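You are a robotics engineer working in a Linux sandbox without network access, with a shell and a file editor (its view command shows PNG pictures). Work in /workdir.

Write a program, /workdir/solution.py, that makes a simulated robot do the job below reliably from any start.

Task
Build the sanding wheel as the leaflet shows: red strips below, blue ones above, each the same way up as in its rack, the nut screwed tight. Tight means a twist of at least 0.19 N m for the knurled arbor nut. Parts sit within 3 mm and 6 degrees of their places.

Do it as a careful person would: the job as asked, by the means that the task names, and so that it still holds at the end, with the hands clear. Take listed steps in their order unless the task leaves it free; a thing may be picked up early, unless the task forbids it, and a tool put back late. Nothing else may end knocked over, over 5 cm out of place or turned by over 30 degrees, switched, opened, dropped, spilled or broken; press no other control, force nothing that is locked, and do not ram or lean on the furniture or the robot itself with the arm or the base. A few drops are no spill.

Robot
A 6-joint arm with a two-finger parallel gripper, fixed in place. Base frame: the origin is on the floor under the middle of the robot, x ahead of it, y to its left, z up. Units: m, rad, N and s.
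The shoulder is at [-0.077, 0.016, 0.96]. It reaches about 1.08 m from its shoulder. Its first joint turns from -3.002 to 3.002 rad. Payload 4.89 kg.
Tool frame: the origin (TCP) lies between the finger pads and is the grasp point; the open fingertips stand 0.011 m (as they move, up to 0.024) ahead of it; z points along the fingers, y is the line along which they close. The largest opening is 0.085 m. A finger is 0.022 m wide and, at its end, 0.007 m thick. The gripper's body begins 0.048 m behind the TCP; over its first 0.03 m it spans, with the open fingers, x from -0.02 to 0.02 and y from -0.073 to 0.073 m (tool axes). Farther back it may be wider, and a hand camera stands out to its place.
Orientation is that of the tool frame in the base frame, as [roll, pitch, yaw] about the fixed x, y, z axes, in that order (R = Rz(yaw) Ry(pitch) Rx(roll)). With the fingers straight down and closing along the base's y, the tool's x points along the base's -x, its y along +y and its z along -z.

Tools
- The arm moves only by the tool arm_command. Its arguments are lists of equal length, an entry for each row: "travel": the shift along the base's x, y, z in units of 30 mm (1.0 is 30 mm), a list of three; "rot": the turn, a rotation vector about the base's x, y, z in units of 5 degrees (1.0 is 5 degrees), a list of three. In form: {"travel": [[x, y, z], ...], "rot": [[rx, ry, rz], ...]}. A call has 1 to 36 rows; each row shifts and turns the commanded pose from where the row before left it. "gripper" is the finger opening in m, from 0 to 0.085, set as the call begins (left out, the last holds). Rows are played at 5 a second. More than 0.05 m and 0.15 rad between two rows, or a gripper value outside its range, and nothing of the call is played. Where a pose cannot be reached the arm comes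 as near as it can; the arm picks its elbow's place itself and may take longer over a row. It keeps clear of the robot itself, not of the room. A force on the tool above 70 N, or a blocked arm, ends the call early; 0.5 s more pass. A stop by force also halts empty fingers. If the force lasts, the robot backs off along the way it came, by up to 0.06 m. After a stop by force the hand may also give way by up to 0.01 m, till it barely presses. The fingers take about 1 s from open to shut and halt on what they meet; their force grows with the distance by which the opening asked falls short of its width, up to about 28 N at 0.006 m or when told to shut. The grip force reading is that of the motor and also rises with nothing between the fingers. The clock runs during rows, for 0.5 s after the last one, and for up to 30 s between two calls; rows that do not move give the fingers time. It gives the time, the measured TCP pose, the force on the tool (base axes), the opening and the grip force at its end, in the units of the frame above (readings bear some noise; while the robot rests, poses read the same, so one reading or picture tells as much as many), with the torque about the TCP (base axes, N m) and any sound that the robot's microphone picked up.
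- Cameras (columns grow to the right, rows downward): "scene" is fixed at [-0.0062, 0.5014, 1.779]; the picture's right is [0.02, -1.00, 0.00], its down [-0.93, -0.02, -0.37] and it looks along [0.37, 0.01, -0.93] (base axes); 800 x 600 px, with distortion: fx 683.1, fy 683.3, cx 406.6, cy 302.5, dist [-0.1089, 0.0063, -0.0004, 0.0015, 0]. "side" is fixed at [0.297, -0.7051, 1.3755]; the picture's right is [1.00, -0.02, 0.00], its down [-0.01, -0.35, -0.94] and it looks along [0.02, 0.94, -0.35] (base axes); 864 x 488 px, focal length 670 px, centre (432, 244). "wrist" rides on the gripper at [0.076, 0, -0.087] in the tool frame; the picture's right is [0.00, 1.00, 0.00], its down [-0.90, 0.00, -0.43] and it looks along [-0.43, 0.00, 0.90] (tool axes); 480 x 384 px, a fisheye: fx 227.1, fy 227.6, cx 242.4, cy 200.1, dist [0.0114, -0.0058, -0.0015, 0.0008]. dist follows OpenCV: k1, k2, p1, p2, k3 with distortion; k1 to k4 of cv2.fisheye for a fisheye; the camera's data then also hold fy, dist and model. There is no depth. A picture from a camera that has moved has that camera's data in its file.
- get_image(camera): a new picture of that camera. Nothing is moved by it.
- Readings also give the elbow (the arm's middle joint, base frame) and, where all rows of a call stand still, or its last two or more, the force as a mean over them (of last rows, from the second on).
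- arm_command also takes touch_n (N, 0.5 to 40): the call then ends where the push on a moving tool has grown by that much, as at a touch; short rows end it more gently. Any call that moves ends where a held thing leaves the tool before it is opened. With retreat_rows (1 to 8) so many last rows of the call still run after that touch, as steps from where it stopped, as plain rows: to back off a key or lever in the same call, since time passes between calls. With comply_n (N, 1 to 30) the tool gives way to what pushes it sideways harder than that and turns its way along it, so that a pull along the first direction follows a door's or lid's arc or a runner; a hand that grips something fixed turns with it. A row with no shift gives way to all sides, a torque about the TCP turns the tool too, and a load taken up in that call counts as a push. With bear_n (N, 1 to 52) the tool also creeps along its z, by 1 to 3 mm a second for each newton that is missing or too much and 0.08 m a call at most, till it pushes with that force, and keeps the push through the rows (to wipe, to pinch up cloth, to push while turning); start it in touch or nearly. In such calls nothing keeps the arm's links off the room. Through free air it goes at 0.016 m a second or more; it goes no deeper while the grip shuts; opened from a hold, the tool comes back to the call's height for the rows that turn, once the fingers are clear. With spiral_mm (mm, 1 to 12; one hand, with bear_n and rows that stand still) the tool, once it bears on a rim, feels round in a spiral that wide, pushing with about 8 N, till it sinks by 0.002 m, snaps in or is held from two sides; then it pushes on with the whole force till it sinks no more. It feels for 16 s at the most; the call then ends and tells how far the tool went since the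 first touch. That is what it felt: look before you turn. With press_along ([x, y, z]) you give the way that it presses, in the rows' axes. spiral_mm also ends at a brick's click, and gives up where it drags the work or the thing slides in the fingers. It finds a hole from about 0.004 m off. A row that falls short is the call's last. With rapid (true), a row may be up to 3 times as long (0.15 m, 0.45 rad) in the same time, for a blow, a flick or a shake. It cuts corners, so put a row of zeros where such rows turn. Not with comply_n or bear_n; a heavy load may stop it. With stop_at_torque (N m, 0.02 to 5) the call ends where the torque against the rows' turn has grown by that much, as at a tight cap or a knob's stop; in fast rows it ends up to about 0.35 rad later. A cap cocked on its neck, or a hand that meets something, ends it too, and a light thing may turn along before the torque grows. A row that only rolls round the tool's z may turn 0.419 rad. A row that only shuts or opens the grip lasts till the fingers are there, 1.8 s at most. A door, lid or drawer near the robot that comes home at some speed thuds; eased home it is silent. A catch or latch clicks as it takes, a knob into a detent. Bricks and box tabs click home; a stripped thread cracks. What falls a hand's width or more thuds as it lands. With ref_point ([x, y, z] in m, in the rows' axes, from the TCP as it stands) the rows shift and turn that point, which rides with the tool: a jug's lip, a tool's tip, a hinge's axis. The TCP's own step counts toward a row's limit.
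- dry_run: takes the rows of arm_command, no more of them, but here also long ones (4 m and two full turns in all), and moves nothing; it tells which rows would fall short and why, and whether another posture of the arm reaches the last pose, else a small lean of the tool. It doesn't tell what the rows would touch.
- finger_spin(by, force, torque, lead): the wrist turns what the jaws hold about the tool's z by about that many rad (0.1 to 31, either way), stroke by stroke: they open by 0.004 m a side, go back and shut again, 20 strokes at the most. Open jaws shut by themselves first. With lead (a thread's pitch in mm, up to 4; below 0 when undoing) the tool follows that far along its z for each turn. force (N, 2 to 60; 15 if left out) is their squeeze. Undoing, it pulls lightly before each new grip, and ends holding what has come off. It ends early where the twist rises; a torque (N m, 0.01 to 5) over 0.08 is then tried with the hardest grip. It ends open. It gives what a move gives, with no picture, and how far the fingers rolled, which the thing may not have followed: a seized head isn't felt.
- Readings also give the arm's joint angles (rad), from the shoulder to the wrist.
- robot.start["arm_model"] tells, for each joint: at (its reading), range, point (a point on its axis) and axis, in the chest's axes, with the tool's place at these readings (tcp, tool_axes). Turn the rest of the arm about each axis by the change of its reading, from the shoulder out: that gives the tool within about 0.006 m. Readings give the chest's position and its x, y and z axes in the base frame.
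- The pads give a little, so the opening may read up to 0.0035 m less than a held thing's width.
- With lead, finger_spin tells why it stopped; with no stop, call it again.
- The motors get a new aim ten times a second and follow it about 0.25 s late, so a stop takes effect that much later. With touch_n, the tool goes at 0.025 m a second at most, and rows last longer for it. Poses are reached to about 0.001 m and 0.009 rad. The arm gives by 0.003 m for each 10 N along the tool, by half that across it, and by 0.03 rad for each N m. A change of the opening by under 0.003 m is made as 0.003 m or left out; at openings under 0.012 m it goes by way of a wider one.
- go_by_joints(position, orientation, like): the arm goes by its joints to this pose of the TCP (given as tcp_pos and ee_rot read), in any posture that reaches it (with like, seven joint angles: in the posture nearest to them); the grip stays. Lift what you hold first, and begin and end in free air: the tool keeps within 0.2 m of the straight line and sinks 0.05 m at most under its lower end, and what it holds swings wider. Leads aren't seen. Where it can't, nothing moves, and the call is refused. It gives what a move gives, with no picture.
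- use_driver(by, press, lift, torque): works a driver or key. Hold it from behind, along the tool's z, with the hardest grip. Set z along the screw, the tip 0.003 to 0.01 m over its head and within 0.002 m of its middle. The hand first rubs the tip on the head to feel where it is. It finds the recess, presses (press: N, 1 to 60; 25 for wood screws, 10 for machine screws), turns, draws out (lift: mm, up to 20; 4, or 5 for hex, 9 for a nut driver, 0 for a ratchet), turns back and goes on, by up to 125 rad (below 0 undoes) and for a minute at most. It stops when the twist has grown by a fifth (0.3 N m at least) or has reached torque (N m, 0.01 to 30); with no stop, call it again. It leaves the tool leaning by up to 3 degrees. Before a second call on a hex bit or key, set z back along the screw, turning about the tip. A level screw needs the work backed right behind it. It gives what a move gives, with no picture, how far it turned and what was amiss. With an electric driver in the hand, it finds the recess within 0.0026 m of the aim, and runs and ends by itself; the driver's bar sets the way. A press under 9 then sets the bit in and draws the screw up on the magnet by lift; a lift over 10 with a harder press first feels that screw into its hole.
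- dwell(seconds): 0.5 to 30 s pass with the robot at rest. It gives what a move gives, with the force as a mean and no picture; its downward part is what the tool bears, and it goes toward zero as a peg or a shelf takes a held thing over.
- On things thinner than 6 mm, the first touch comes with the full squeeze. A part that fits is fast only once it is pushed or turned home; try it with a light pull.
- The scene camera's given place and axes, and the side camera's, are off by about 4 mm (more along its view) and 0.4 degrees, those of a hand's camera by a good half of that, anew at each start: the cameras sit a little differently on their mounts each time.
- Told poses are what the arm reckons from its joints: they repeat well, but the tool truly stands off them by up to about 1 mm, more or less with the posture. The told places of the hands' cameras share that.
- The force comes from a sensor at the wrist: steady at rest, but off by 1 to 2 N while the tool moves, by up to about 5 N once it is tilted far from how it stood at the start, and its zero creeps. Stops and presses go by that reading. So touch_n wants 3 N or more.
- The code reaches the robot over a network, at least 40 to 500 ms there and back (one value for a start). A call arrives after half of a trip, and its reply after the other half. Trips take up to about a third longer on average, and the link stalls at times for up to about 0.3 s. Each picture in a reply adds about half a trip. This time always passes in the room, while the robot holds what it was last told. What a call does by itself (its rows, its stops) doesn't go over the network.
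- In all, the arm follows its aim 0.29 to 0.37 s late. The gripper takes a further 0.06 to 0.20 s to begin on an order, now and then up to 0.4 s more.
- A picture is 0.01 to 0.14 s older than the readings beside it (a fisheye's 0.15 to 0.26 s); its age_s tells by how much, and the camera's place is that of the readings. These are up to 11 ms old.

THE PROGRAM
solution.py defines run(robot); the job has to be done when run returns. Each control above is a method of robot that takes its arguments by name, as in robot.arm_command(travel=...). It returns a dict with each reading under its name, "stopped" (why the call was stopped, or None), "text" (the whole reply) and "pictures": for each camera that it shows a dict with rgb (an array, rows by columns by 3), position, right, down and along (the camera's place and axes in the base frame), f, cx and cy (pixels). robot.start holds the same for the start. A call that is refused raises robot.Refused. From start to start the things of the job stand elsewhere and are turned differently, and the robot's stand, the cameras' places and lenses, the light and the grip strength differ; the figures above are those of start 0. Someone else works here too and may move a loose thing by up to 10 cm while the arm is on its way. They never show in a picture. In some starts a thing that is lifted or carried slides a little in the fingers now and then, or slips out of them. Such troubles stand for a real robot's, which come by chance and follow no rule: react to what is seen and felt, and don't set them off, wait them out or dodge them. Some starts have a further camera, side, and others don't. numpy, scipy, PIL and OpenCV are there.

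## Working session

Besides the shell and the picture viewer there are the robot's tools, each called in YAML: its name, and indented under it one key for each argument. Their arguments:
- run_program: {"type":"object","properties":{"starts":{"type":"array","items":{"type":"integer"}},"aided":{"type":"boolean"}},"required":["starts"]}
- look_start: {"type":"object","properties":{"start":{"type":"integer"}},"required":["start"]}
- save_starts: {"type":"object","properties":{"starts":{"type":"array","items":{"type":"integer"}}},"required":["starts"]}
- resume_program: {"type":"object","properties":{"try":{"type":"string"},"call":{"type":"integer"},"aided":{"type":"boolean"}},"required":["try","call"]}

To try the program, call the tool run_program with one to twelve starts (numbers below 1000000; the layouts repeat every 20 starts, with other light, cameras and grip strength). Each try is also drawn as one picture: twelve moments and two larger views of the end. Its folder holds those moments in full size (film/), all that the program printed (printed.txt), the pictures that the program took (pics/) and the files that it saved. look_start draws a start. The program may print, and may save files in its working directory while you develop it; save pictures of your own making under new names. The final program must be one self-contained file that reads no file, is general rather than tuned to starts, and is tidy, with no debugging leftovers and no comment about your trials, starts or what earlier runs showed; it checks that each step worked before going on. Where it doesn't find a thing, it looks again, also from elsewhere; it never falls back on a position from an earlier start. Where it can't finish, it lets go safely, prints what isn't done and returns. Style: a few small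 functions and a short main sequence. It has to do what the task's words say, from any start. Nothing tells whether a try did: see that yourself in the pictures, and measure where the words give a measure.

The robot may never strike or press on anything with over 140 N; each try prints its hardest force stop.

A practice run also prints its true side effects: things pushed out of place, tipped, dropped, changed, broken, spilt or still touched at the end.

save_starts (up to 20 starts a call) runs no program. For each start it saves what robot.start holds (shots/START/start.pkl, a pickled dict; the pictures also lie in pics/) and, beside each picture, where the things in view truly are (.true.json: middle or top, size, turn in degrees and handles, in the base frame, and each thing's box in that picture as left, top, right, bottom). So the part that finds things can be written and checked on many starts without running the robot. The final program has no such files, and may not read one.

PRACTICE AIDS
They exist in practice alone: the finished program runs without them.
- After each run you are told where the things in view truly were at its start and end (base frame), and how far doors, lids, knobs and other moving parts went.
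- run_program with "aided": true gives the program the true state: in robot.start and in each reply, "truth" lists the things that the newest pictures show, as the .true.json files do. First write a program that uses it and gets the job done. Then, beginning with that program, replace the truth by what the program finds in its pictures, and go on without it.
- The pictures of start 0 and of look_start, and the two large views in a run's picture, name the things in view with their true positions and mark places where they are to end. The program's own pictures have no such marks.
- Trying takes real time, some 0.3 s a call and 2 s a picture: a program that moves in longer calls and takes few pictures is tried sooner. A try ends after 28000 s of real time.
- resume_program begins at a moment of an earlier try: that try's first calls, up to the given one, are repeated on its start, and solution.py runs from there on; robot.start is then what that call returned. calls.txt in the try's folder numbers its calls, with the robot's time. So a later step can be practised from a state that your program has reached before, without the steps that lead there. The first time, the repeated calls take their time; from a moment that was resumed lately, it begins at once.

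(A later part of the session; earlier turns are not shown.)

```bash
cd /workdir && cat src/d_room.py src/e_bench.py
```

```text
# ---------------------------------------------------------------- room for the hand
# A solid is a list of planes that close it in from the sides and from above.

TABLE_TOP = np.array([[0, 0, 1, -TABLE]])


def block(T, x0, x1, y0, y1, top):
    return np.array([[-1, 0, 0, x0], [1, 0, 0, -x1], [0, -1, 0, y0], [0, 1, 0, -y1], [0, 0, 1, T[2, 3] - top]]) @ inv(T)


def post(T, radius, top):
    sides = [np.r_[unit(a), -unit(a) @ T[:3, 3] - radius] for a in np.arange(16) * np.pi / 8]
    return np.vstack(sides + [[0, 0, 1, -top]])


@functools.cache
def hand_points(width):
    """Points on the hand, in the tool frame; each row of the table is a level z, an x range and a y range."""
    tip, half = fingertip(width) / MM, width / 2 / MM
    widest = 61 + 0.3 * half
    shapes = [[(tip, -11, 11, half, half + 7), (tip - 5, -11, 11, half, half + 7),
               (tip - 7, -11, 11, half, half + 14), (tip - 26, -11, 11, half, half + 16),
               (tip - 38, -14, 14, half, half + 31), (-66, -16, 16, 0, widest), (-92, -16, 16, 0, widest)],
              [(tip - 38, -20, 20, half, half + 12), (-48, -20, 20, 0, 28), (-84, -20, 20, 0, 42)],
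              [(-81, -62, 99, 0, 17), (-120, -62, 99, 0, 17)]]
    points = [tuple(point) for z in range(-84, -180, -12) for point in arc(38.5, z, 24)[:, :3] / MM]
    for shape in map(np.array, shapes):
        for z in np.union1d(shape[:, 0], np.arange(shape[-1, 0], shape[0, 0], 8)):
            x0, x1, y0, y1 = (np.interp(-z, -shape[:, 0], column) for column in shape.T[1:])
            points += [(x, side * y, z) for x in np.linspace(x0, x1, int(x1 - x0) // 16 + 2)
                       for y in (y0, y1) for side in (-1, 1)]
    return np.unique(points, axis=0) * MM


def gap(points, solids):
    return np.min([(points @ solid[:, :3].T + solid[:, 3]).max(1) for solid in solids], axis=0)


def first_hit(eye, rays, solids):
    """How many times its length each ray goes from the eye before it meets a solid, up to 2."""
    nearest = np.full(rays.shape[:-1], 2, np.float32)
    for solid in solids:
        slopes = np.tensordot(np.float32(solid[:, :3]), np.float32(rays), (1, -1))
        crossings = (-np.float32(solid @ np.r_[eye, 1]) / (slopes.T + 1e-9)).T
        enters, leaves = np.where(slopes < 0, crossings, 0).max(0), np.where(slopes < 0, 2, crossings).min(0)
        nearest = np.where(enters < leaves, np.minimum(enters, nearest), nearest)
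    return nearest


def clearance(T, hand, solids):
    """The least gap between the solids and the hand or the wrist at the tool pose T."""
    wrist, axis = T[:3, 3] - 0.242 * T[:3, 2], unit(base_and_roll(T)[0] + np.pi / 2)
    link = np.cross(axis, T[:3, 2])
    link /= np.linalg.norm(link)
    joints = wrist + np.array([-0.02 * link, 0.05 * T[:3, 2], 0.1 * link, 0.1 * link - 0.127 * axis])
    return min(gap(apply(T, hand), solids).min(), gap(joints, solids).min() - 0.06)


def solid_of(thing, closed=False):
    """The solid of a thing with all that is under it, unless it is to be closed from below."""
    sides = np.array([unit(yaw_of(thing.pose) + k * np.pi / 8) for k in range(16)] + [(0, 0, 1)] + [(0, 0, -1)] * closed)
    return np.column_stack([sides, -(points_of(thing) @ sides.T).max(0)])


def span(kind, T):
    """The width between the fingers of a thing with the pose T in the tool frame."""
    return 2 * RADIUS[kind] if kind in RADIUS else np.abs(T[1, :3]) @ size_of(kind)


def hand_round(kind, T):
    """The points of the hand when it is open round such a thing."""
    return hand_points(round(span(kind, T) + SLACK, 3))


def rating(T, hand, solids):
    """How good a tool pose is; above zero, the hand is clear and the last joint within its range."""
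    roll = abs(base_and_roll(T)[1])
    return min(clearance(T, hand, solids) - 0.002, 0.012) * (1 - 0.1 * roll) if roll < 171 * DEG else -1


def grasp_pose(thing, heading, tilt):
    """A strip is taken with the camera over its head, a ring from any side."""
    if thing.kind not in RADIUS:
        return thing.pose @ downward((0.0235, 0, -0.006), np.pi, tilt * DEG) @ pose((0, 0, -0.013))
    depth = {"disc": 0.0068, "hub": 0.016, "nut": 0.0155}[thing.kind]
    tips = thing.pose[:3, 3] - (0, 0, depth - (PAD_PLACE[tilt] + 0.011) * np.sin(tilt * DEG))
    return downward(tips, heading, tilt * DEG) @ pose((-PAD_PLACE[tilt], 0, -fingertip(2 * RADIUS[thing.kind])))


def grasps(thing, solids, tilts):
    """The clear tool poses for taking an upright thing, the best first."""
    ways = itertools.product(np.arange(0, 360 if thing.kind in RADIUS else 1, 4) * DEG, tilts)
    poses = [grasp_pose(thing, *way) for way in ways]
    hand = hand_round(thing.kind, inv(poses[0]) @ thing.pose)
    solids = [solid for solid in solids if gap(thing.pose[None, :3, 3], [solid])[0] < 0.35]
    ratings = [rating(T, hand, solids) for T in poses]
    return [poses[k] for k in np.argsort(ratings)[::-1] if ratings[k] > 0]


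def above(level, T, kind, held):
    """Whether the hand at T, shut on the thing or open round it, keeps above a level and points down enough."""
    hand = np.vstack([hand_round(kind, held), hand_points(round(span(kind, held), 3))])
    return T[2, 2] < -0.45 and apply(T, hand)[:, 2].min() > level


def ways_down(kind, held):
    """How a thing held so can be put on the table without the hand touching it."""
    return [rest for rest in rests(kind) if above(0.0006, rest @ inv(held), kind, held)]


def rough_grasps(thing, solids):
    """The clear tool poses for taking a fallen thing; first those that let it be put down most nearly upright."""
    kind, found = thing.kind, []
    cells = np.array(list(itertools.product(*[np.linspace(-0.5, 0.5, 9)] * 3))) * (kind not in RADIUS, kind not in RADIUS, 1)
    core = apply(middle_of(kind), np.unique(cells, axis=0) * size_of(kind))
    axes = [unit(k * np.pi / 6) for k in range(12)] if kind in RADIUS else np.vstack([np.eye(3), -np.eye(3)])
    for axis in [axis for axis in np.array(axes) @ thing.pose[:3, :3].T if abs(axis[2]) < 0.6]:
        frame = downward(thing.middle, np.arctan2(axis[1], axis[0]) + np.pi / 2) @ pose(turn=(-np.arcsin(axis[2]), 0, 0))
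        tip = fingertip(span(kind, inv(frame) @ thing.pose))
        for tilt, x, z in itertools.product(range(-45, 61, 15), (0, -7, 7), np.arange(-7, 13, 1.5)):
            T = frame @ pose((x * MM, 0, -z * MM), (0, tilt * DEG, 0)) @ pose((0, 0, 0.005 - tip))
            held = inv(T) @ thing.pose
            points = apply(held, core)
            bite = np.minimum(0.011 - np.abs(points[:, 0]), tip - points[:, 2]).max()
            for rest in ways_down(kind, held)[:1] if bite > 0.003 and above(TABLE + 0.001, T, kind, held) else []:
                room, lean = rating(T, hand_round(kind, held), solids) + 0.002, max(T[2, 2], (rest @ inv(held))[2, 2])
                up = abs(rest[2, 2]) if kind in RADIUS else rest[2, 2]
                found += [(up + min(room, 0.005) + min(bite, 0.006) - 0.004 * lean - 1e-4 * abs(x), T)] * int(room > 0)
    return [T for _, T in sorted(found, key=lambda entry: -entry[0])]


def routes(start, end, hand, solids, detour):
    """Ways that go up or down, across as low as is clear, and to the end; some turn the hand at the detour's place."""
    solids = solids + [TABLE_TOP]
    least = min(0.012, *(clearance(at_height(T, 1.3), hand, solids) - 0.002 for T in (start, end)))
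    for turn_at, lowest in itertools.product(([], [end], [start]), (max, min)):
        stops = [start] + [pose(detour - T[:3, 3]) @ T for T in turn_at] + [end]
        for z in np.arange(lowest(start[2, 3], end[2, 3]), 1.16, 0.012):
            level = [at_height(T, z) for T in stops]
            across = [T for A, B in zip(level, level[1:]) for T in sweep(A, B)]
            if all(clearance(T, hand, solids) > least for T in across):
                yield sweep(start, level[0]), across + sweep(level[-1], end)
                break


# ---------------------------------------------------------------- the work place

def wheel_places(arbor, racks):
    """Where the parts go, in the leaflet's order; the slots farthest from a rack are filled first."""
    places, z = [], COLLAR - TABLE
    for kind in ("disc", "hub", "red", "disc", "hub", "blue", "disc", "nut"):
        if kind in RADIUS:
            z += HEIGHT[kind]
            places.append(Thing(kind, arbor @ flat(0, 0, z)))
        else:
            slots = [arbor @ flat(0, 0, z - HEIGHT["hub"] + HEIGHT[kind], k * np.pi / 3) @ flat(SLOT, 0, 0) for k in range(6)]
            places += [Thing(kind, T) for T in sorted(slots, key=lambda T: -apart(T, racks[kind][2]))]
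    return places


class Bench:
    """What is known of the work place: what stands fast, what lies loose and what is on the wheel."""

    def __init__(self, arbor):
        self.arbor, self.places, self.built, self.loose = arbor, [], 0, []
        self.pictures, self.table, self.beyond = [], None, []
        self.fixed = [block(arbor, -0.032, 0.032, -0.032, 0.032, TABLE + 0.042),
                      block(arbor, -0.054, 0.054, -0.012, 0.012, TABLE + 0.012),
                      post(arbor, 0.023, COLLAR), post(arbor, 0.0093, HEX_TOP + 0.004), post(arbor, 0.006, STUD_TOP)]

    def solids(self, without=None, built=None):
        things = self.places[:self.built if built is None else built] + self.loose
        return self.fixed + self.beyond + [solid_of(thing) for thing in things if thing is not without]

    def missing(self, kind):
        return sum(place.kind == kind for place in self.places[self.built:]) - sum(t.kind == kind for t in self.loose)

    def read_layout(self):
        """Takes the racks, the leaflet and the tray from the pictures; tells whether they were found."""
        racks = {colour: find_rack(self.pictures, self.arbor, colour) for colour in STRIP_LENGTH}
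        leaflet = next((T for T in (find_leaflet(p, self.arbor) for p in self.pictures) if T is not None), None)
        if leaflet is None or not all(racks.values()):
            return False
        self.places = wheel_places(self.arbor, racks)
        for colour, strips in racks.items():
            self.loose += [Thing(colour, T) for T in strips]
            middle = strips[2] @ flat(STRIP_LENGTH[colour] / 2, RACK_PITCH / 2, 0)
            self.fixed.append(block(middle, -0.036, 0.036, -0.116, 0.116, TABLE + 0.015))
        half, top = LEAFLET_WIDTH / 2 + 0.003, TABLE + LEAFLET_LENGTH * np.sin(LEAFLET_SLOPE)
        face = np.array([0, -np.sin(LEAFLET_SLOPE), np.cos(LEAFLET_SLOPE), -0.003]) @ inv(leaflet)
        back = (inv(self.arbor) @ leaflet)[1, 3] + 0.2
        self.beyond = [np.vstack([block(leaflet, -half, half, -0.003, 1, top), face]), block(self.arbor, -2, 2, back, 1, 2)]
        self.beyond += [block(self.arbor, *area, TABLE + 0.03) for area in find_tray(self.pictures[0], self.arbor)]
        self.beyond += [block(self.arbor, x, x + 1, -0.2, 1, top) for x in (-1 - KIT_REACH, KIT_REACH)]
        self.table = self.table_colour(self.pictures[0])
        return True

    def table_colour(self, picture):
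        return np.median(on_circles(picture, "rgb", self.arbor @ flat(0, -0.1, 0), [0.04, 0.06, 0.08]), axis=(0, 1))

    def in_sight(self, eye, point):
        solids = self.fixed + self.beyond + [solid_of(place, True) for place in self.places[:self.built]]
        return first_hit(eye, (point - eye)[None], solids)[0] > 1

    def find_fitted(self, pictures, place):
        """The pose of a part that is at this place of the wheel, right down or higher up, or None."""
        kind, views = place.kind, [self.view(picture, place.kind) for picture in pictures]
        guesses = [raised(place.pose, z) for z in np.arange(0, STUD_TOP + HEIGHT[kind] - place.pose[2, 3], 0.005)]
        if kind in RADIUS:
            guesses = [T @ flat(0, 0, 0, yaw * DEG) for T in guesses for yaw in range(0, 60 if kind == "hub" else 1, 20)]
            T, seen = best_of(pictures, OUTLINE[kind], guesses, (1, 1, 4, 0, 0, 8 * (kind == "hub")))
            seen *= match(views, kind, [T], np.zeros(6), rounds=1)[1] > -0.15
            note("on arbor", kind, seen, match(views, kind, [T], np.zeros(6), rounds=1)[1], inv(place.pose) @ T)  #dbg
        else:
            T, seen, _ = match(views, kind, guesses[:7], (1, 1, 2, 0, 0, 2))
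            note("in slot", seen, inv(place.pose) @ T)  #dbg
        return T if seen > 0.5 and T[2, 3] > place.pose[2, 3] - 0.008 and apart(T, place.pose) < 0.005 else None

    def read_rings(self):
        """Lists anew the discs, hubs and the nut that lie flat, each from the picture that shows it best."""
        self.loose, found = [thing for thing in self.loose if thing.kind not in RADIUS and thing.upright], []
        for picture in self.pictures:
            x = np.clip(apply(inv(self.arbor), picture.camera[:3, 3])[0], -0.2, 0.2)
            found += [(score, thing) for score, thing in find_rings(picture, self.arbor @ flat(x, 0, 0), 0.2, 0.3)
                      if self.in_sight(picture.camera[:3, 3], at_height(thing.pose, TABLE + 0.005)[:3, 3])]
        for score, thing in sorted(found, key=lambda entry: -entry[0]):
            if self.missing(thing.kind) and all(apart(thing.pose, ring.pose) > RADIUS[thing.kind] + RADIUS[ring.kind] - 0.008
                                                for ring in self.loose if ring.kind in RADIUS):
                self.loose.append(thing)
                note("ring", thing.kind, score, inv(self.arbor) @ thing.pose)  #dbg

    def view(self, picture, kind):
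        """A picture with its evidence for such a part and how far the sight is free; not at all where the like of it is."""
        eye, rays, things = picture.camera[:3, 3], picture.rays(), self.places[:-1][:self.built] + self.loose
        alike = [thing for thing in things if thing.kind == kind or {thing.kind, kind} == {"hub", "nut"}]
        free = first_hit(eye, rays, [TABLE_TOP] + self.fixed + [solid_of(t, True) for t in things if t not in alike])
        free *= free < first_hit(eye, rays, self.beyond + [solid_of(thing, True) for thing in alike])
        hand = hand_points(round(picture.opening, 3))
        for side in (-1, 1):
            pixels = picture.project(apply(picture.tool, hand[(side * hand[:, 1] > 0) & (hand[:, 2] > -0.045)]))
            cv2.fillConvexPoly(free, cv2.convexHull(np.int32(pixels[pixels[:, 0] > -999] / 2)), 0)
        free = ndimage.minimum_filter(free.repeat(2, 0).repeat(2, 1), 3)
        return picture, np.dstack([evidence(picture, kind, self.table), free])

    def clues(self, kind):
        """Points, on or near something that bears, where the pictures agree on what looks like such a part."""
        grid = np.mgrid[-KIT_REACH:KIT_REACH:0.006, -0.22:0.25:0.006, 0.005:0.2:0.01].reshape(3, -1).T
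        points = apply(self.arbor, grid)
        points, votes, voters = points[gap(points, self.solids() + [TABLE_TOP]) < 0.028], 0, 1
        for picture, maps in (self.view(picture, kind) for picture in self.pictures):
            blobs = ndimage.gaussian_filter(np.maximum(maps[..., 1], 0) * (maps[..., 2] > 0), RADIUS.get(kind, 0.012) / 0.004)
            blob, free = (ndimage.map_coordinates(m, picture.project(points).T[::-1], order=1) for m in (blobs, maps[..., 2]))
            seen = np.linalg.norm(points - picture.camera[:3, 3], axis=1) < free + 0.004
            votes, voters = votes + blob * seen, voters + seen
        votes = votes / voters
        for _ in range(4):
            best = np.argmax(votes)
            note("clue", kind, votes[best], apply(inv(self.arbor), points[best]) / MM)  #dbg
            if votes[best] > 0.06:
                yield points[best]
            votes = votes * (np.linalg.norm(points - points[best], axis=1) > 0.045)

    def is_bare(self, T):
        """Whether the table round T looked bare, and of one colour with the rest, in the nearest picture."""
        picture = min(self.pictures, key=lambda picture: apart(picture.camera, T))
        ratios = on_circles(picture, "rgb", T, np.arange(0.005, 0.052, 0.005)) / self.table_colour(picture)
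        ratios = ndimage.uniform_filter(ratios, (2, 3, 1))
        return np.abs(ratios - 1).max() < 0.3 and np.ptp(ratios, axis=2).max() < 0.12

    def spare_spots(self, near):
        """Free spots on the table, away from the wheel; the roomiest and nearest first."""
        solids, found = self.solids(built=len(self.places)), []
        for x, y in itertools.product(np.arange(-0.3, 0.31, 0.02), np.arange(-0.17, 0.07, 0.02)):
            T = self.arbor @ flat(x, y, 0, np.pi / 2)
            room = gap(T[None, :3, 3], solids)[0]
            if room > 0.04 and np.hypot(x, y) > 0.14 and np.hypot(*T[:2, 3]) > 0.43:
                found.append((min(room, 0.065) - 0.05 * apart(T, near), T))
        return (T for _, T in sorted(found, key=lambda entry: -entry[0]) if self.is_bare(T))
```

```bash
cd /workdir && cat src/f_moves.py; cat build.sh mkdrop.sh dev.py drop.py e2.py lib.py
```

```text
# ---------------------------------------------------------------- looking round

def travel(arm, bench, target, **options):
    """Goes to the target on a clear way; tells whether there was one."""
    hand = hand_points(round(max(arm.width, options.get("gripper", 0)), 3))
    if arm.held:
        hand = np.vstack([hand, points_of(arm.held)])
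    for first, rest in routes(arm.tool, target, hand, bench.solids(), (bench.arbor @ flat(0, -0.05, 0))[:3, 3]):
        if arm.reaches(first + rest):
            if not (arm.play(rows_along(first), rest=0) and arm.play(rows_along(rest), **options)):
                raise Trouble("the arm was stopped on its way")
            return True
    note("no way", inv(bench.arbor) @ target)  #dbg
    return False


def overview(frame, x=0.0, y=0.05, z=0.36):
    return frame @ downward((x, y, z), -np.pi / 2)


def locate_arbor(arm):
    """Finds the arbor with the scene camera, or else with the wrist camera from several places."""
    scene = Picture(arm.robot.start["pictures"]["scene"])
    eye, sight = scene.camera[:3, 3], scene.camera[:3, 2]
    aim = eye + sight * (TABLE - eye[2]) / sight[2]
    frame = flat(*aim, np.arctan2(aim[1], aim[0]) - np.pi / 2)
    guess = find_arbor(scene, frame)
    frame = frame if guess is None else guess
    for x, y in ((0, 0.05), (0.15, 0), (-0.15, 0)):
        arm.play(rows_along(sweep(arm.tool, overview(frame, x, y))), gripper=0.085)
        arbor = find_arbor(arm.look(), frame)
        if arbor is not None:
            return arbor
    raise Trouble("the arbor was not found")


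def measure_arbor(arm, arbor):
    """Views from all round give both the arbor's exact place and how the wrist camera sits on its mount."""
    pictures = []
    for heading, height in ((-90, 0.29), (30, 0.205), (-30, 0.205), (-90, 0.205), (-150, 0.205), (-210, 0.205)):
        if not arm.play(rows_along(sweep(arm.tool, arbor @ downward((0, 0, height), heading * DEG)))):
            raise Trouble("the arm could not go round the arbor")
        pictures.append(arm.look())
    arm.rise(0.1)
    arbor, seen, arm.correction = fit(pictures, arbor_outline, arbor, (5, 5, 0, 0, 0, 3), (8, 5, 3, 2, 1.5, 1.5),
                                      (2, 2, 4, 0.3, 0.3, 0.3))
    note("arbor", seen, arbor, arm.correction)  #dbg
    if seen < 0.6:
        raise Trouble("the arbor could not be measured")
    return arbor


def look_from(arm, bench, spots):
    """Pictures from the spots; those that are out of reach are drawn toward the robot."""
    return [arm.look() for x, y, z in spots if any(
        travel(arm, bench, overview(bench.arbor, x, y - back, z), gripper=0.085) for back in (0, 0.04, 0.08, 0.14))]


def examine(arm, bench, kind, point):
    """Looks at a point from near by and from several sides, and lists the part if it lies there or sits on the wheel."""
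    (x, y, z), spots = apply(inv(bench.arbor), point), []
    for dx, dy in ((-0.095, 0.05), (0, -0.03), (0.095, 0.05), (0, 0.1)):
        spots += [spot for spot in ((x + dx, y + dy, z + rise) for rise in (0.09, 0.13, 0.17, 0.21))
                  if rating(overview(bench.arbor, *spot), hand_points(0.085), bench.solids()) > 0.009][:1]
    pictures, place = look_from(arm, bench, spots), bench.places[bench.built]
    if not pictures:
        return
    T = bench.find_fitted(pictures, place) if place.kind == kind and np.hypot(x, y) < 0.07 else None
    if T is not None and T[2, 3] < place.pose[2, 3] + SEATED[kind]:
        bench.built += 1
    elif thing := how_it_lies([bench.view(p, kind) for p in pictures], kind, point) if T is None else Thing(kind, T):
        bench.loose.append(thing)


def survey(arm, bench):
    """Looks the bench over from three places; for what is missing then, from four more and from near by."""
    bench.pictures = []
    for spots in (((0, 0.05), (-0.2, 0.05), (0.2, 0.05)), ((0.27, 0.12), (0.08, 0.14), (-0.1, 0.14), (-0.3, 0.12))):
        bench.pictures += look_from(arm, bench, [(x, y, 0.36) for x, y in spots])
        if bench.pictures and (bench.places or bench.read_layout()):
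            bench.read_rings()
            if not any(map(bench.missing, HEIGHT)):
                return
    if not (bench.places and bench.pictures):
        raise Trouble("the racks or the leaflet were not found")
    for kind in filter(bench.missing, HEIGHT):
        for point in [*bench.clues(kind), bench.places[bench.built].middle]:
            if bench.missing(kind):
                examine(arm, bench, kind, point)


# ---------------------------------------------------------------- taking and putting down

def take(arm, bench, thing, ways):
    """Grips a loose thing in one of the given ways; tells whether it could be reached."""
    kind = thing.kind
    for grasp in ways[:48:3]:
        if travel(arm, bench, raised(grasp, 0.04), gripper=span(kind, inv(grasp) @ thing.pose) + SLACK):
            break
    else:
        return False
    note("take", kind, inv(bench.arbor) @ thing.pose, inv(bench.arbor) @ grasp, rating(grasp, hand_round(kind, inv(grasp) @ thing.pose), bench.solids(thing)))  #dbg
    picture = arm.look()
    bench.loose.remove(thing)
    found = refit(bench.view(picture, kind), thing)
    if found is None:
        raise Trouble(f"the {kind} part is not where it was")
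    grasp = (pose(found[:3, 3] - thing.pose[:3, 3]) if kind in RADIUS else found @ inv(thing.pose)) @ grasp
    arm.go(raised(grasp, 0.04))
    if not arm.go(grasp, step=0.005, touch_n=8):
        raise Trouble(f"the fingers met something beside the {kind} part")
    arm.grip(0)
    arm.held = Thing(kind, inv(grasp) @ found)
    if abs(arm.width - span(kind, arm.held.pose) + 0.001) > 0.004:
        let_go(arm)
        raise Trouble(f"the fingers did not shut on the {kind} part")
    return True


def see_grip(arm, picture, sliding):
    """Sees how the thing lies between the fingers: across them, or how far down it has slid since."""
    kind, T = arm.held.kind, picture.tool @ arm.held.pose
    spread = ((0.2, 0.2, 3) if sliding else (1.5, 1.5, 0.3)) + (0, 0, 4 * (kind == "hub"))
    T, seen = best_of([picture], OUTLINE[kind], [raised(T, -z * MM) for z in range(0, 13 if sliding else 1, 4)], spread)
    if kind not in RADIUS:
        T, seen, _ = fit([picture], strip_outline(kind, "linear"), T, spread, (1.5, 1.5))
    note("held", kind, seen, inv(arm.held.pose) @ inv(picture.tool) @ T)  #dbg
    if seen > 0.4:
        arm.held.pose = inv(picture.tool) @ T


def by_room(arm, place, count, solids):
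    """The place in each of count turns, with the room that the hand has there; the roomiest first."""
    middle, hand = (place @ middle_of(arm.held.kind))[:3, 3], hand_round(arm.held.kind, arm.held.pose)
    turned = [flat(*middle, 2 * np.pi * k / count) @ pose(-middle) @ place for k in range(count)]
    return sorted(((rating(T @ inv(arm.held.pose), hand, solids), T) for T in turned), key=lambda entry: -entry[0])


def lower(arm, target, force, step=0.005):
    """Lowers the held thing toward its target till it bears; tells how far above the target it ends."""
    arm.rise(target[2, 3] - arm.carried[2, 3] - 0.003, step=step, touch_n=force)
    note("lower", arm.held.kind, inv(target) @ arm.carried)  #dbg
    return arm.carried[2, 3] - target[2, 3]


def let_go(arm, rise=0.03):
    arm.held = None
    arm.grip(min(arm.width + SLACK, 0.085))
    arm.rise(rise, step=0.015)


def put_aside(arm, bench):
    """Puts the held thing on a free spot of the table, as nearly upright as the hand allows."""
    kind, solids = arm.held.kind, bench.solids(built=len(bench.places))
    for rest in ways_down(kind, arm.held.pose) or rests(kind)[:1]:
        for spot in itertools.islice(bench.spare_spots(arm.tool), 20):
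            places = [Thing(kind, T) for room, T in by_room(arm, spot @ rest, 24, solids)[:9:2] if room > 0]
            for place in places:
                takeable = not place.upright or grasps(place, solids, [TILT[kind]])
                if takeable and travel(arm, bench, raised(place.pose, 0.02) @ inv(arm.held.pose)):
                    note("put", kind, inv(bench.arbor) @ place.pose)  #dbg
                    lower(arm, place.pose, 5, step=0.004)
                    let_go(arm)
                    bench.loose.append(place)
                    return
    raise Trouble("there is no free spot on the table")


def move_aside(arm, bench, thing):
    """Moves a thing to a free spot; tells whether it could be reached."""
    solids = bench.solids(thing)
    if not take(arm, bench, thing, thing.upright and grasps(thing, solids, PAD_PLACE) or rough_grasps(thing, solids)):
        return False
    arm.rise(0.02, step=0.01)
    put_aside(arm, bench)
    return True


def fetch(arm, bench, kind):
    """Takes the part of this kind that is nearest to the arbor, having moved what has fallen or would be shut in."""
    unmoved = list(bench.loose)
    for _ in range(10):
        things = sorted(bench.loose, key=lambda thing: (not thing.upright, apart(thing.pose, bench.arbor)))
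        wanted = next((thing for thing in things if thing.kind == kind), None)
        if wanted is None:
            raise Trouble(f"no {kind} part was found")
        wheel = bench.fixed + bench.beyond + [solid_of(place) for place in bench.places[:bench.built + 1]]
        shut_in = [thing for thing in things if thing is not wanted and apart(thing.pose, bench.arbor) < 0.16
                   and thing.upright and not grasps(thing, wheel, [0, TILT[thing.kind]])]
        if any(move_aside(arm, bench, thing) for thing in [t for t in things if not t.upright] + shut_in):
            continue
        if wanted.upright and take(arm, bench, wanted, grasps(wanted, bench.solids(wanted), [TILT[kind]])):
            see_grip(arm, arm.look(), sliding=False)
            arm.rise(0.02, step=0.01)
            return
        near = [thing for thing in things if thing in unmoved and apart(thing.pose, wanted.pose) < 0.11]
        if not any(move_aside(arm, bench, thing) for thing in sorted(near, key=lambda t: apart(t.pose, wanted.pose))):
            break
    raise Trouble(f"the {kind} part cannot be reached")


# ---------------------------------------------------------------- building

def slide_on(arm, bench, place):
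    """Puts a disc, a hub or the nut onto the arbor, feeling round for the way down if it bears too soon."""
    kind, hover = place.kind, STUD_TOP + 0.004 + HEIGHT[place.kind] - place.pose[2, 3]
    for _, target in by_room(arm, place.pose, 6 if kind == "hub" else 24, bench.solids())[:4]:
        if travel(arm, bench, raised(target, hover + 0.008) @ inv(arm.held.pose)):
            break
    else:
        raise Trouble(f"there is no way to the {kind} part's place")
    see_grip(arm, arm.look(), sliding=True)
    arm.go(raised(target, hover) @ inv(arm.held.pose))
    if lower(arm, target, 8, step=0.003 if kind == "nut" else 0.005) > SEATED[kind]:
        arm.play([], bear_n=8, spiral_mm=2, press_along=[0, 0, -1])
        note("spiral", inv(target) @ arm.carried)  #dbg
    if arm.carried[2, 3] > hover + target[2, 3] - 0.012:
        raise Trouble(f"the {kind} part did not go over the stud")
    let_go(arm)
    T = bench.find_fitted([arm.look()], place)
    if T is None or T[2, 3] > place.pose[2, 3] + SEATED[kind]:
        raise Trouble(f"the {kind} part did not go down")


def see_hub(picture, hub):
    T, seen, _ = fit([picture], hub_outline, hub.pose, (1, 1, 0, 0, 0, 4))
    note("hub", seen, inv(hub.pose) @ T)  #dbg
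    return T if seen > 0.35 else hub.pose


def enter_slot(arm, bench, hub, place):
    """Lowers the strip into its slot, feeling round if it lands on the rim; tells whether it went in."""
    hover = HEIGHT["hub"] + 0.003
    if not travel(arm, bench, place.pose @ flat(0.045, 0, hover + 0.005) @ inv(arm.held.pose)):
        raise Trouble("there is no way to the slot")
    picture = arm.look()
    see_grip(arm, picture, sliding=True)
    target = see_hub(picture, hub) @ inv(hub.pose) @ place.pose
    arm.go(raised(target, hover) @ inv(arm.held.pose))
    note("aim", inv(target) @ arm.carried)  #dbg
    if not arm.rise(-0.008, step=0.0015, touch_n=6) or lower(arm, target, 8) > SEATED[place.kind]:
        arm.play([], bear_n=7, spiral_mm=2.5)
        note("spiral", inv(target) @ arm.carried)  #dbg
    x, y, z = (inv(target) @ arm.carried)[:3, 3]
    entered = z < hover - 0.008 and np.hypot(x, y) < 0.005
    arm.rise(0.001 if entered else hover + 0.002 - z, step=0.005)
    return entered


def insert(arm, bench, place):
    """Puts a strip into its slot and turns the hub by it to the middle of its play."""
    hub = next(thing for thing in bench.places[bench.built::-1] if thing.kind == "hub")
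    if not any(enter_slot(arm, bench, hub, place) for _ in range(3)):
        raise Trouble(f"a {place.kind} strip did not go into its slot")
    down = arm.carried[2, 3] < place.pose[2, 3] + 0.001 + SEATED[place.kind]
    for _ in range(3):
        angle = yaw_of(inv(hub.pose) @ see_hub(arm.look(), hub))
        if abs(angle) < 1.8 * DEG:
            break
        arm.go(hub.pose @ flat(0, 0, 0, -0.8 * angle) @ inv(hub.pose) @ arm.tool)
    let_go(arm, 0.04)
    arm.move(np.r_[0.045 * place.pose[:3, 0], 0, 0, 0])
    if bench.find_fitted([arm.look()], place) is None or not down:
        raise Trouble(f"a {place.kind} strip is not down in its slot")


def tighten(arm, bench):
    """Spins the nut down till the twist rises; it then has to sit on the top disc."""
    place, tight = bench.places[-1], False
    ways = grasps(place, bench.solids(place), [0])
    if not any(travel(arm, bench, raised(T, 0.035), gripper=2 * RADIUS["nut"] + SLACK) for T in ways[:12:3]):
        raise Trouble("there is no way to the nut")
    for _ in range(8):
        nut = bench.find_fitted([arm.look()], place)
        if nut is None:
            bench.built -= 1
            raise Trouble("the nut is not on the stud")
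        if tight:
            break
        arm.go(grasp_pose(Thing("nut", at_height(place.pose, max(nut[2, 3], place.pose[2, 3]))), yaw_of(arm.tool), 0),
               step=0.005, touch_n=8)
        arm.reply = arm.robot.finger_spin(by=31, lead=PITCH, torque=TIGHT)
        note("spin", arm.reply["stopped"], arm.reply["fingers rolled"], inv(place.pose) @ arm.tool)  #dbg
        tight = "torque asked for" in str(arm.reply["stopped"])
        let_go(arm, 0.02)
    if not tight or nut[2, 3] > place.pose[2, 3] + 0.003:
        raise Trouble("the nut does not come tight on the top disc")


def free_hand(arm, bench):
    """Lifts the hand clear and puts what it holds on a free spot."""
    arm.rise(0.04 * (arm.tool[2, 3] < STUD_TOP + 0.05), step=0.01)
    if arm.held:
        put_aside(arm, bench)


def build(arm, bench):
    """Fits the parts in their order; after a mishap it puts down what it holds and looks the bench over again."""
    mishaps = collections.Counter()
    while True:
        try:
            free_hand(arm, bench)
            survey(arm, bench)
            for place in bench.places[bench.built:]:
                note("STEP", bench.built, place.kind)  #dbg
                fetch(arm, bench, place.kind)
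                (slide_on if place.kind in RADIUS else insert)(arm, bench, place)
                bench.built += 1
            return tighten(arm, bench)
        except (Trouble, arm.robot.Refused) as trouble:
            print(f"Looking again, because {trouble}.")
            mishaps[bench.built] += 1
            if mishaps[bench.built] > 7:
                raise


def stand_clear(arm, bench):
    """Puts down what is still held, if need be right under the hand, and lifts the hand away."""
    with contextlib.suppress(Trouble, arm.robot.Refused):
        free_hand(arm, bench)
    with contextlib.suppress(Trouble, arm.robot.Refused):
        if arm.held:
            lower(arm, at_height(arm.carried, TABLE), 5)
            let_go(arm)
        travel(arm, bench, overview(bench.arbor), gripper=0.085)


def run(robot):
    arm, bench = Arm(robot), None
    try:
        bench = Bench(measure_arbor(arm, locate_arbor(arm)))
        build(arm, bench)
        print("The wheel is built and the nut is tight.")
    except (Trouble, robot.Refused) as trouble:
        left = ", ".join(place.kind for place in bench.places[bench.built:]) if bench and bench.places else "all"
        print(f"Not done, because {trouble}. The nut is not tight; parts not fitted: {left or 'none'}.")
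    if bench:
        stand_clear(arm, bench)
#!/bin/bash
cd /workdir
if [ "$1" = final ]; then cat src/[a-z]_*.py | grep -v '#dbg' > solution.py; else cat src/[a-z]_*.py dev.py > solution.py; fi
python3 -m py_compile solution.py && wc -l solution.py
#!/bin/bash
# mkdrop.sh seed ndrop p_ring p_strip
cd /workdir; ./build.sh; cat drop.py >> solution.py
echo "SEED,NDROP,PDROP=$1,$2,dict(disc=$3,hub=$3,nut=$3,red=$4,blue=$4)" >> solution.py


# ---- dev
import pickle, os, builtins, warnings; warnings.simplefilter("ignore")
_B=[]
_init=Bench.__init__
def _binit(self,*a): _init(self,*a); _B.append(self)
Bench.__init__=_binit
_F=open('notes.txt','w'); _N=[0,0.0]; _P=open('log.pkl','wb')
def _fmt(v):
    if isinstance(v,np.ndarray) and v.shape==(4,4):
        return '[%.1f %.1f %.1f | %.1f %.1f %.1f]'%(*(v[:3,3]/MM),*Rotation.from_matrix(v[:3,:3]).as_euler('xyz',degrees=True))
    if isinstance(v,np.ndarray): return str(np.round(v,2).tolist())
    if isinstance(v,(float,np.floating)): return '%.3f'%v
    return str(v)
def note(*a):
    s='%5.0f p%d '%(_N[1],_N[0])+' '.join(map(_fmt,a)); _F.write(s+'\n'); _F.flush()
    if a[0].isupper() and a[0]!='STEP': builtins.print(s)
def print(*a): note('say' if a[0].startswith('Looking') else 'SAY',a[0].replace('Looking again, because','')[:90])
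def keep(arm,picture,reply):
    _N[0]+=1; pickle.dump((_N[0],{k:v for k,v in picture.data.items() if k!='rgb'},cv2.imencode('.png',picture.data['rgb'])[1],picture.camera,picture.tool,arm.held and (arm.held.kind,arm.held.pose),reply.get('truth'),arm.width,_B and (_B[0].built,[(t.kind,t.pose) for t in _B[0].loose])),_P); _P.flush()
def trace(arm):
    r=arm.reply; _N[1]=r['t']
    extra=[k[:40]+':'+str(r[k])[:100] for k in r if k not in KNOWN and not k.startswith('stopped')]
    if r['stopped'] or extra: note('  reply',(r['stopped'] or '')[:90],extra,'F',r['ft_force'],'w',r['width'])
KNOWN={'stopped', 'text', 't', 'tcp_pos', 'ee_rot', 'ft_force', 'mean force', 'moment', 'width', 'finger_force', 'joint angles', 'elbow', "joints allow a turn about the tool's z of", 'chest position', 'chest axes', 'truth', 'pictures'}

# ---- practice only: let parts fall to exercise the recovery
_play=Arm.play; _R=[]
def _dropping(self,rows,rest=2,**options):
    rows=np.reshape(rows,(-1,6))
    if not _R: _R.extend([np.random.default_rng(int(abs(self.robot.start['pictures']['scene']['f'])*1e4)+SEED),NDROP])
    if self.held and _R[1]>0 and not options and len(rows)>=2 and _R[0].random()<PDROP.get(self.held.kind,0):
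        k=_R[0].integers(len(rows)); _R[1]-=1
        if k: _play(self,rows[:k],rest=0)
        kind=self.held.kind; note('drop',kind,inv(_B[0].arbor)@self.carried); self.held=None
        _play(self,rows[k:k+3],rest=1,gripper=self.width+0.006); _play(self,[],rest=3,gripper=0)
        raise Trouble(f"the {kind} part was dropped")
    return _play(self,rows,rest,**options)
Arm.play=_dropping
exec(open('/workdir/ed.py').read())
def rp(f,a,b):
    s=open('src/'+f).read(); assert s.count(a)==1,(f,a,s.count(a)); open('src/'+f,'w').write(s.replace(a,b))
def sb(f,a,b,new):
    s=open('src/'+f).read(); i=s.index(a); j=len(s) if b is None else s.index(b,i); open('src/'+f,'w').write(s[:i]+new+s[j:])
import glob,pickle,warnings; warnings.simplefilter("ignore")
exec(''.join(open(f).read() for f in sorted(glob.glob('/workdir/src/[a-z]_*.py'))))
def _fmt(v):
    if isinstance(v,np.ndarray) and v.shape==(4,4):
        return '[%.1f %.1f %.1f | %.1f %.1f %.1f]'%(*(v[:3,3]/MM),*Rotation.from_matrix(v[:3,:3]).as_euler('xyz',degrees=True))
    if isinstance(v,np.ndarray): return str(np.round(v,2).tolist())
    if isinstance(v,(float,np.floating)): return '%.3f'%v
    return str(v)
def note(*a): print(*map(_fmt,a))
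def load(run):
    f=open(f'/workdir/runs/{run}/log.pkl','rb'); out={}
    while True:
        try: n,d,png,cam,tool,held,tr,*more=pickle.load(f)
        except EOFError: return out
        d['rgb']=cv2.imdecode(png,1); p=Picture(d); p.camera=cam; p.tool=tool; p.held=held; p.truth=tr; p.opening,p.state=more or (0.085,None); out[n]=p
import time
def arbor_of(run):
    l=[l for l in open(f'/workdir/runs/{run}/notes.txt') if l.split()[2]=='arbor'][0].replace('[',' ').replace(']',' ').replace('|',' ').split()
    return flat(float(l[4])*MM,float(l[5])*MM,TABLE,float(l[9])*DEG)
def bench_of(run,L):
    b=Bench(arbor_of(run)); b.pictures=[L[8],L[9],L[10]]; b.read_layout(); return b

def set_state(b,p):
    b.built=p.state[0]; b.loose=[Thing(*t) for t in p.state[1]]; return b
```

```bash
cd /workdir && cat vw.py nt.sh an.sh && ls runs | tail -20 && grep -n "nut" runs/026_start27/notes.txt | head -70
```

```text
# usage: vw.py run n[:x0,y0,size] ...
import sys
exec(open('/workdir/lib.py').read())
L=load(sys.argv[1]); ims=[]
for a in sys.argv[2:]:
    n,*box=a.split(':'); p=L[int(n)]; im=p.data['rgb']
    x,y,s=map(int,box[0].split(',')) if box else (0,0,im.shape[1])
    k=600/s; im=cv2.resize(im[y:y+int(s*.8),x:x+s],None,fx=k,fy=k,interpolation=cv2.INTER_CUBIC); o=np.zeros((480,600,3),np.uint8); im=im[:480,:600]; o[:im.shape[0],:im.shape[1]]=im
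    if p.held and box and p.data.get('model')=='fisheye':
        T=p.tool@p.held[1]
        for _,e in OUTLINE[p.held[0]](apply(inv(T),p.camera[:3,3])):
            for u in p.project(apply(T,e[:,:3])): cv2.circle(o,tuple(np.int32((u+.5-(x,y))*k)),1,(0,255,0),-1)
    cv2.putText(o,n,(5,20),0,.7,(0,255,0),2); ims.append(o)
c=3 if len(ims)>4 else 2
while len(ims)%c: ims.append(0*ims[0])
cv2.imwrite('/workdir/v/a.png',np.vstack([np.hstack(ims[i:i+c]) for i in range(0,len(ims),c)])[...,::-1])
#!/bin/bash
# nt.sh RUN from_t to_t
awk -v a=$2 -v b=$3 '$1+0>=a && $1+0<=b' runs/$1/notes.txt | sed 's/stopped in row \([0-9]*\): the force on the tool changed.*\[\]/touch \1/; s/ | 0.0 0.0 / |/; s/^ *//' | grep -v " ring " | cut -c1-${4:-130}
#!/bin/bash
# an.sh RUN t0 t1 [pattern] : recovery-related notes
awk -v a=${2:-0} -v b=${3:-99999} '$1+0>=a && $1+0<=b' runs/$1/notes.txt | grep -E " (drop|say|SAY|lies|put|STEP${4:+|$4}) " | awk '$3=="STEP"{if($4==s)next; s=$4; p=$0; next} {if(p)print p; p=""; print}' | sed 's/ | -\?0.0 -\?0.0 / |/g; s/^ *//; s/\.[0-9] / /g; s/\.[0-9]\]/]/g' | cut -c1-${W:-110}
024_start21
024_start30
025_start11
025_start12
025_start14
025_start15
025_start16
025_start19
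025_start20
025_start22
025_start23
025_start24
026_start12
026_start16
026_start25
026_start26
026_start27
026_start28
026_start29
026_start33
5:   42 p10 ring nut 1.728 [-66.5 -60.6 18.5 | 0.0 0.0 -0.0]
22:  104 p16 ring nut 1.690 [-66.9 -60.4 18.5 | 0.0 0.0 -0.0]
33:  141 p21 ring nut 1.823 [-66.7 -60.4 18.5 | 0.0 0.0 -0.0]
38:  157 p25 ring nut 1.823 [-66.7 -60.4 18.5 | 0.0 0.0 -0.0]
55:  209 p34 ring nut 1.737 [-67.0 -60.4 18.5 | 0.0 0.0 -0.0]
66:  240 p39 ring nut 1.703 [-66.8 -60.2 18.5 | 0.0 0.0 -0.0]
77:  269 p44 ring nut 1.715 [-67.1 -60.2 18.5 | 0.0 0.0 -0.0]
120:  425 p61 ring nut 1.817 [-67.1 -60.4 18.5 | 0.0 0.0 -0.0]
124:  440 p65 ring nut 1.817 [-67.1 -60.4 18.5 | 0.0 0.0 -0.0]
166:  599 p81 take nut [-67.1 -60.4 18.5 | 0.0 0.0 -0.0] [-73.6 -62.4 28.0 | 180.0 -35.0 17.1] 0.010
167:  599 p82 refit nut 0.794 [0.3 0.2 0.0 | 0.0 0.0 0.0]
168:  610 p82 drop nut [-66.5 -59.9 104.4 | 0.1 0.0 0.3]
170:  613 p82 say  the nut part was dropped.
172:  630 p85 ring nut 1.957 [-28.6 -120.1 18.5 | 0.0 0.0 -0.0]
197:  712 p97 ring nut 1.965 [-28.8 -120.5 18.5 | 0.0 0.0 -0.0]
201:  728 p101 ring nut 1.965 [-28.8 -120.5 18.5 | 0.0 0.0 -0.0]
240:  868 p117 ring nut 1.878 [-29.2 -120.5 18.5 | 0.0 0.0 -0.0]
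244:  883 p121 ring nut 1.878 [-29.2 -120.5 18.5 | 0.0 0.0 -0.0]
264:  958 p129 ring nut 1.961 [-28.6 -120.1 18.5 | 0.0 0.0 -0.0]
268:  974 p133 ring nut 1.961 [-28.6 -120.1 18.5 | 0.0 0.0 -0.0]
367: 1325 p178 ring nut 1.906 [-28.9 -120.7 18.5 | 0.0 0.0 -0.0]
369: 1340 p182 ring nut 1.906 [-28.9 -120.7 18.5 | 0.0 0.0 -0.0]
410: 1496 p202 ring nut 1.858 [-28.7 -120.5 18.5 | 0.0 0.0 -0.0]
419: 1525 p206 STEP 17 nut
420: 1529 p206 take nut [-28.7 -120.5 18.5 | 0.0 0.0 -0.0] [-28.7 -120.5 25.9 | -180.0 0.0 -118.9] 0.010
421: 1529 p207 refit nut 0.420 [-1.8 -3.6 0.0 | 0.0 0.0 0.0]
422: 1529 p207 say  the nut part is not where it was.
423: 1546 p210 ring nut 1.962 [-28.8 -120.0 18.5 | 0.0 0.0 -0.0]
424: 1546 p210 STEP 17 nut
425: 1552 p210 take nut [-28.8 -120.0 18.5 | 0.0 0.0 -0.0] [-28.8 -120.0 25.9 | -180.0 0.0 -118.9] 0.009
426: 1552 p211 refit nut 0.480 [-0.0 -1.5 0.0 | 0.0 0.0 0.0]
427: 1558 p212 held nut 0.540 [-0.2 0.8 -0.0 | -0.0 0.0 0.0]
428: 1564 p213 held nut 0.580 [-0.0 -0.0 -5.3 | -0.0 0.0 -0.0]
429: 1569 p213 lower nut [0.5 0.3 -2.9 | 0.1 -0.2 -0.1]
430: 1572 p214 on arbor nut 0.700 0.868 [-0.0 0.4 -5.6 | 0.0 0.0 0.0]
431: 1576 p215 on arbor nut 0.673 0.846 [0.3 0.4 -6.1 | 0.0 0.0 0.0]
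433: 1649 p216 on arbor nut 0.612 0.981 [0.4 -0.7 -6.1 | 0.0 0.0 0.0]
435: 1721 p217 on arbor nut 0.260 0.807 [0.3 -0.0 0.4 | 0.0 0.0 0.0]
436: 1721 p217 say  the nut is not on the stud.
437: 1755 p224 clue nut 0.683 [-8.0, 2.0, 175.0]
438: 1755 p224 clue nut 0.464 [76.0, -208.0, 25.0]
439: 1755 p224 clue nut 0.448 [232.0, 248.0, 75.0]
440: 1755 p224 clue nut 0.429 [196.0, -214.0, 25.0]
441: 1772 p228 on arbor nut 0.695 0.824 [0.4 0.1 -6.4 | 0.0 0.0 0.0]
442: 1776 p229 on arbor nut 0.429 0.880 [-0.3 -0.1 0.7 | 0.0 0.0 0.0]
443: 1776 p229 say  the nut is not on the stud.
444: 1806 p236 clue nut 0.675 [-8.0, 2.0, 175.0]
445: 1806 p236 clue nut 0.471 [76.0, -208.0, 25.0]
446: 1806 p236 clue nut 0.447 [196.0, -214.0, 25.0]
447: 1806 p236 clue nut 0.418 [118.0, -220.0, 5.0]
448: 1824 p240 on arbor nut 0.709 0.848 [0.5 0.3 -6.4 | 0.0 0.0 0.0]
449: 1827 p241 on arbor nut 0.694 0.883 [0.7 0.4 -6.3 | 0.0 0.0 0.0]
451: 1900 p242 on arbor nut 0.286 0.820 [0.2 -0.1 0.3 | 0.0 0.0 0.0]
452: 1900 p242 say  the nut is not on the stud.
453: 1934 p249 clue nut 0.675 [-8.0, 2.0, 175.0]
454: 1934 p249 clue nut 0.432 [82.0, -208.0, 25.0]
455: 1934 p249 clue nut 0.428 [196.0, -214.0, 25.0]
456: 1934 p249 clue nut 0.401 [232.0, 248.0, 75.0]
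457: 1951 p253 on arbor nut 0.714 0.893 [0.4 0.2 -6.5 | 0.0 0.0 0.0]
458: 1955 p254 on arbor nut 0.408 0.870 [-0.1 0.2 0.9 | 0.0 0.0 0.0]
459: 1955 p254 say  the nut is not on the stud.
460: 1985 p261 clue nut 0.686 [-8.0, 2.0, 175.0]
461: 1985 p261 clue nut 0.495 [232.0, 248.0, 65.0]
462: 1985 p261 clue nut 0.495 [76.0, -208.0, 25.0]
463: 1985 p261 clue nut 0.471 [196.0, -214.0, 25.0]
464: 2002 p265 on arbor nut 0.695 0.845 [0.4 0.2 -6.7 | 0.0 0.0 0.0]
465: 2006 p266 on arbor nut 0.449 0.886 [-0.1 -0.1 1.1 | 0.0 0.0 0.0]
466: 2006 p266 say  the nut is not on the stud.
467: 2035 p273 clue nut 0.688 [-8.0, 2.0, 175.0]
468: 2035 p273 clue nut 0.470 [76.0, -208.0, 25.0]
```

```bash
cd /workdir && python3 vw.py 026_start27 82:140,60,200 207:140,100,200 211:140,100,200 212:140,100,200 210 85
```

```text
(no output)
```

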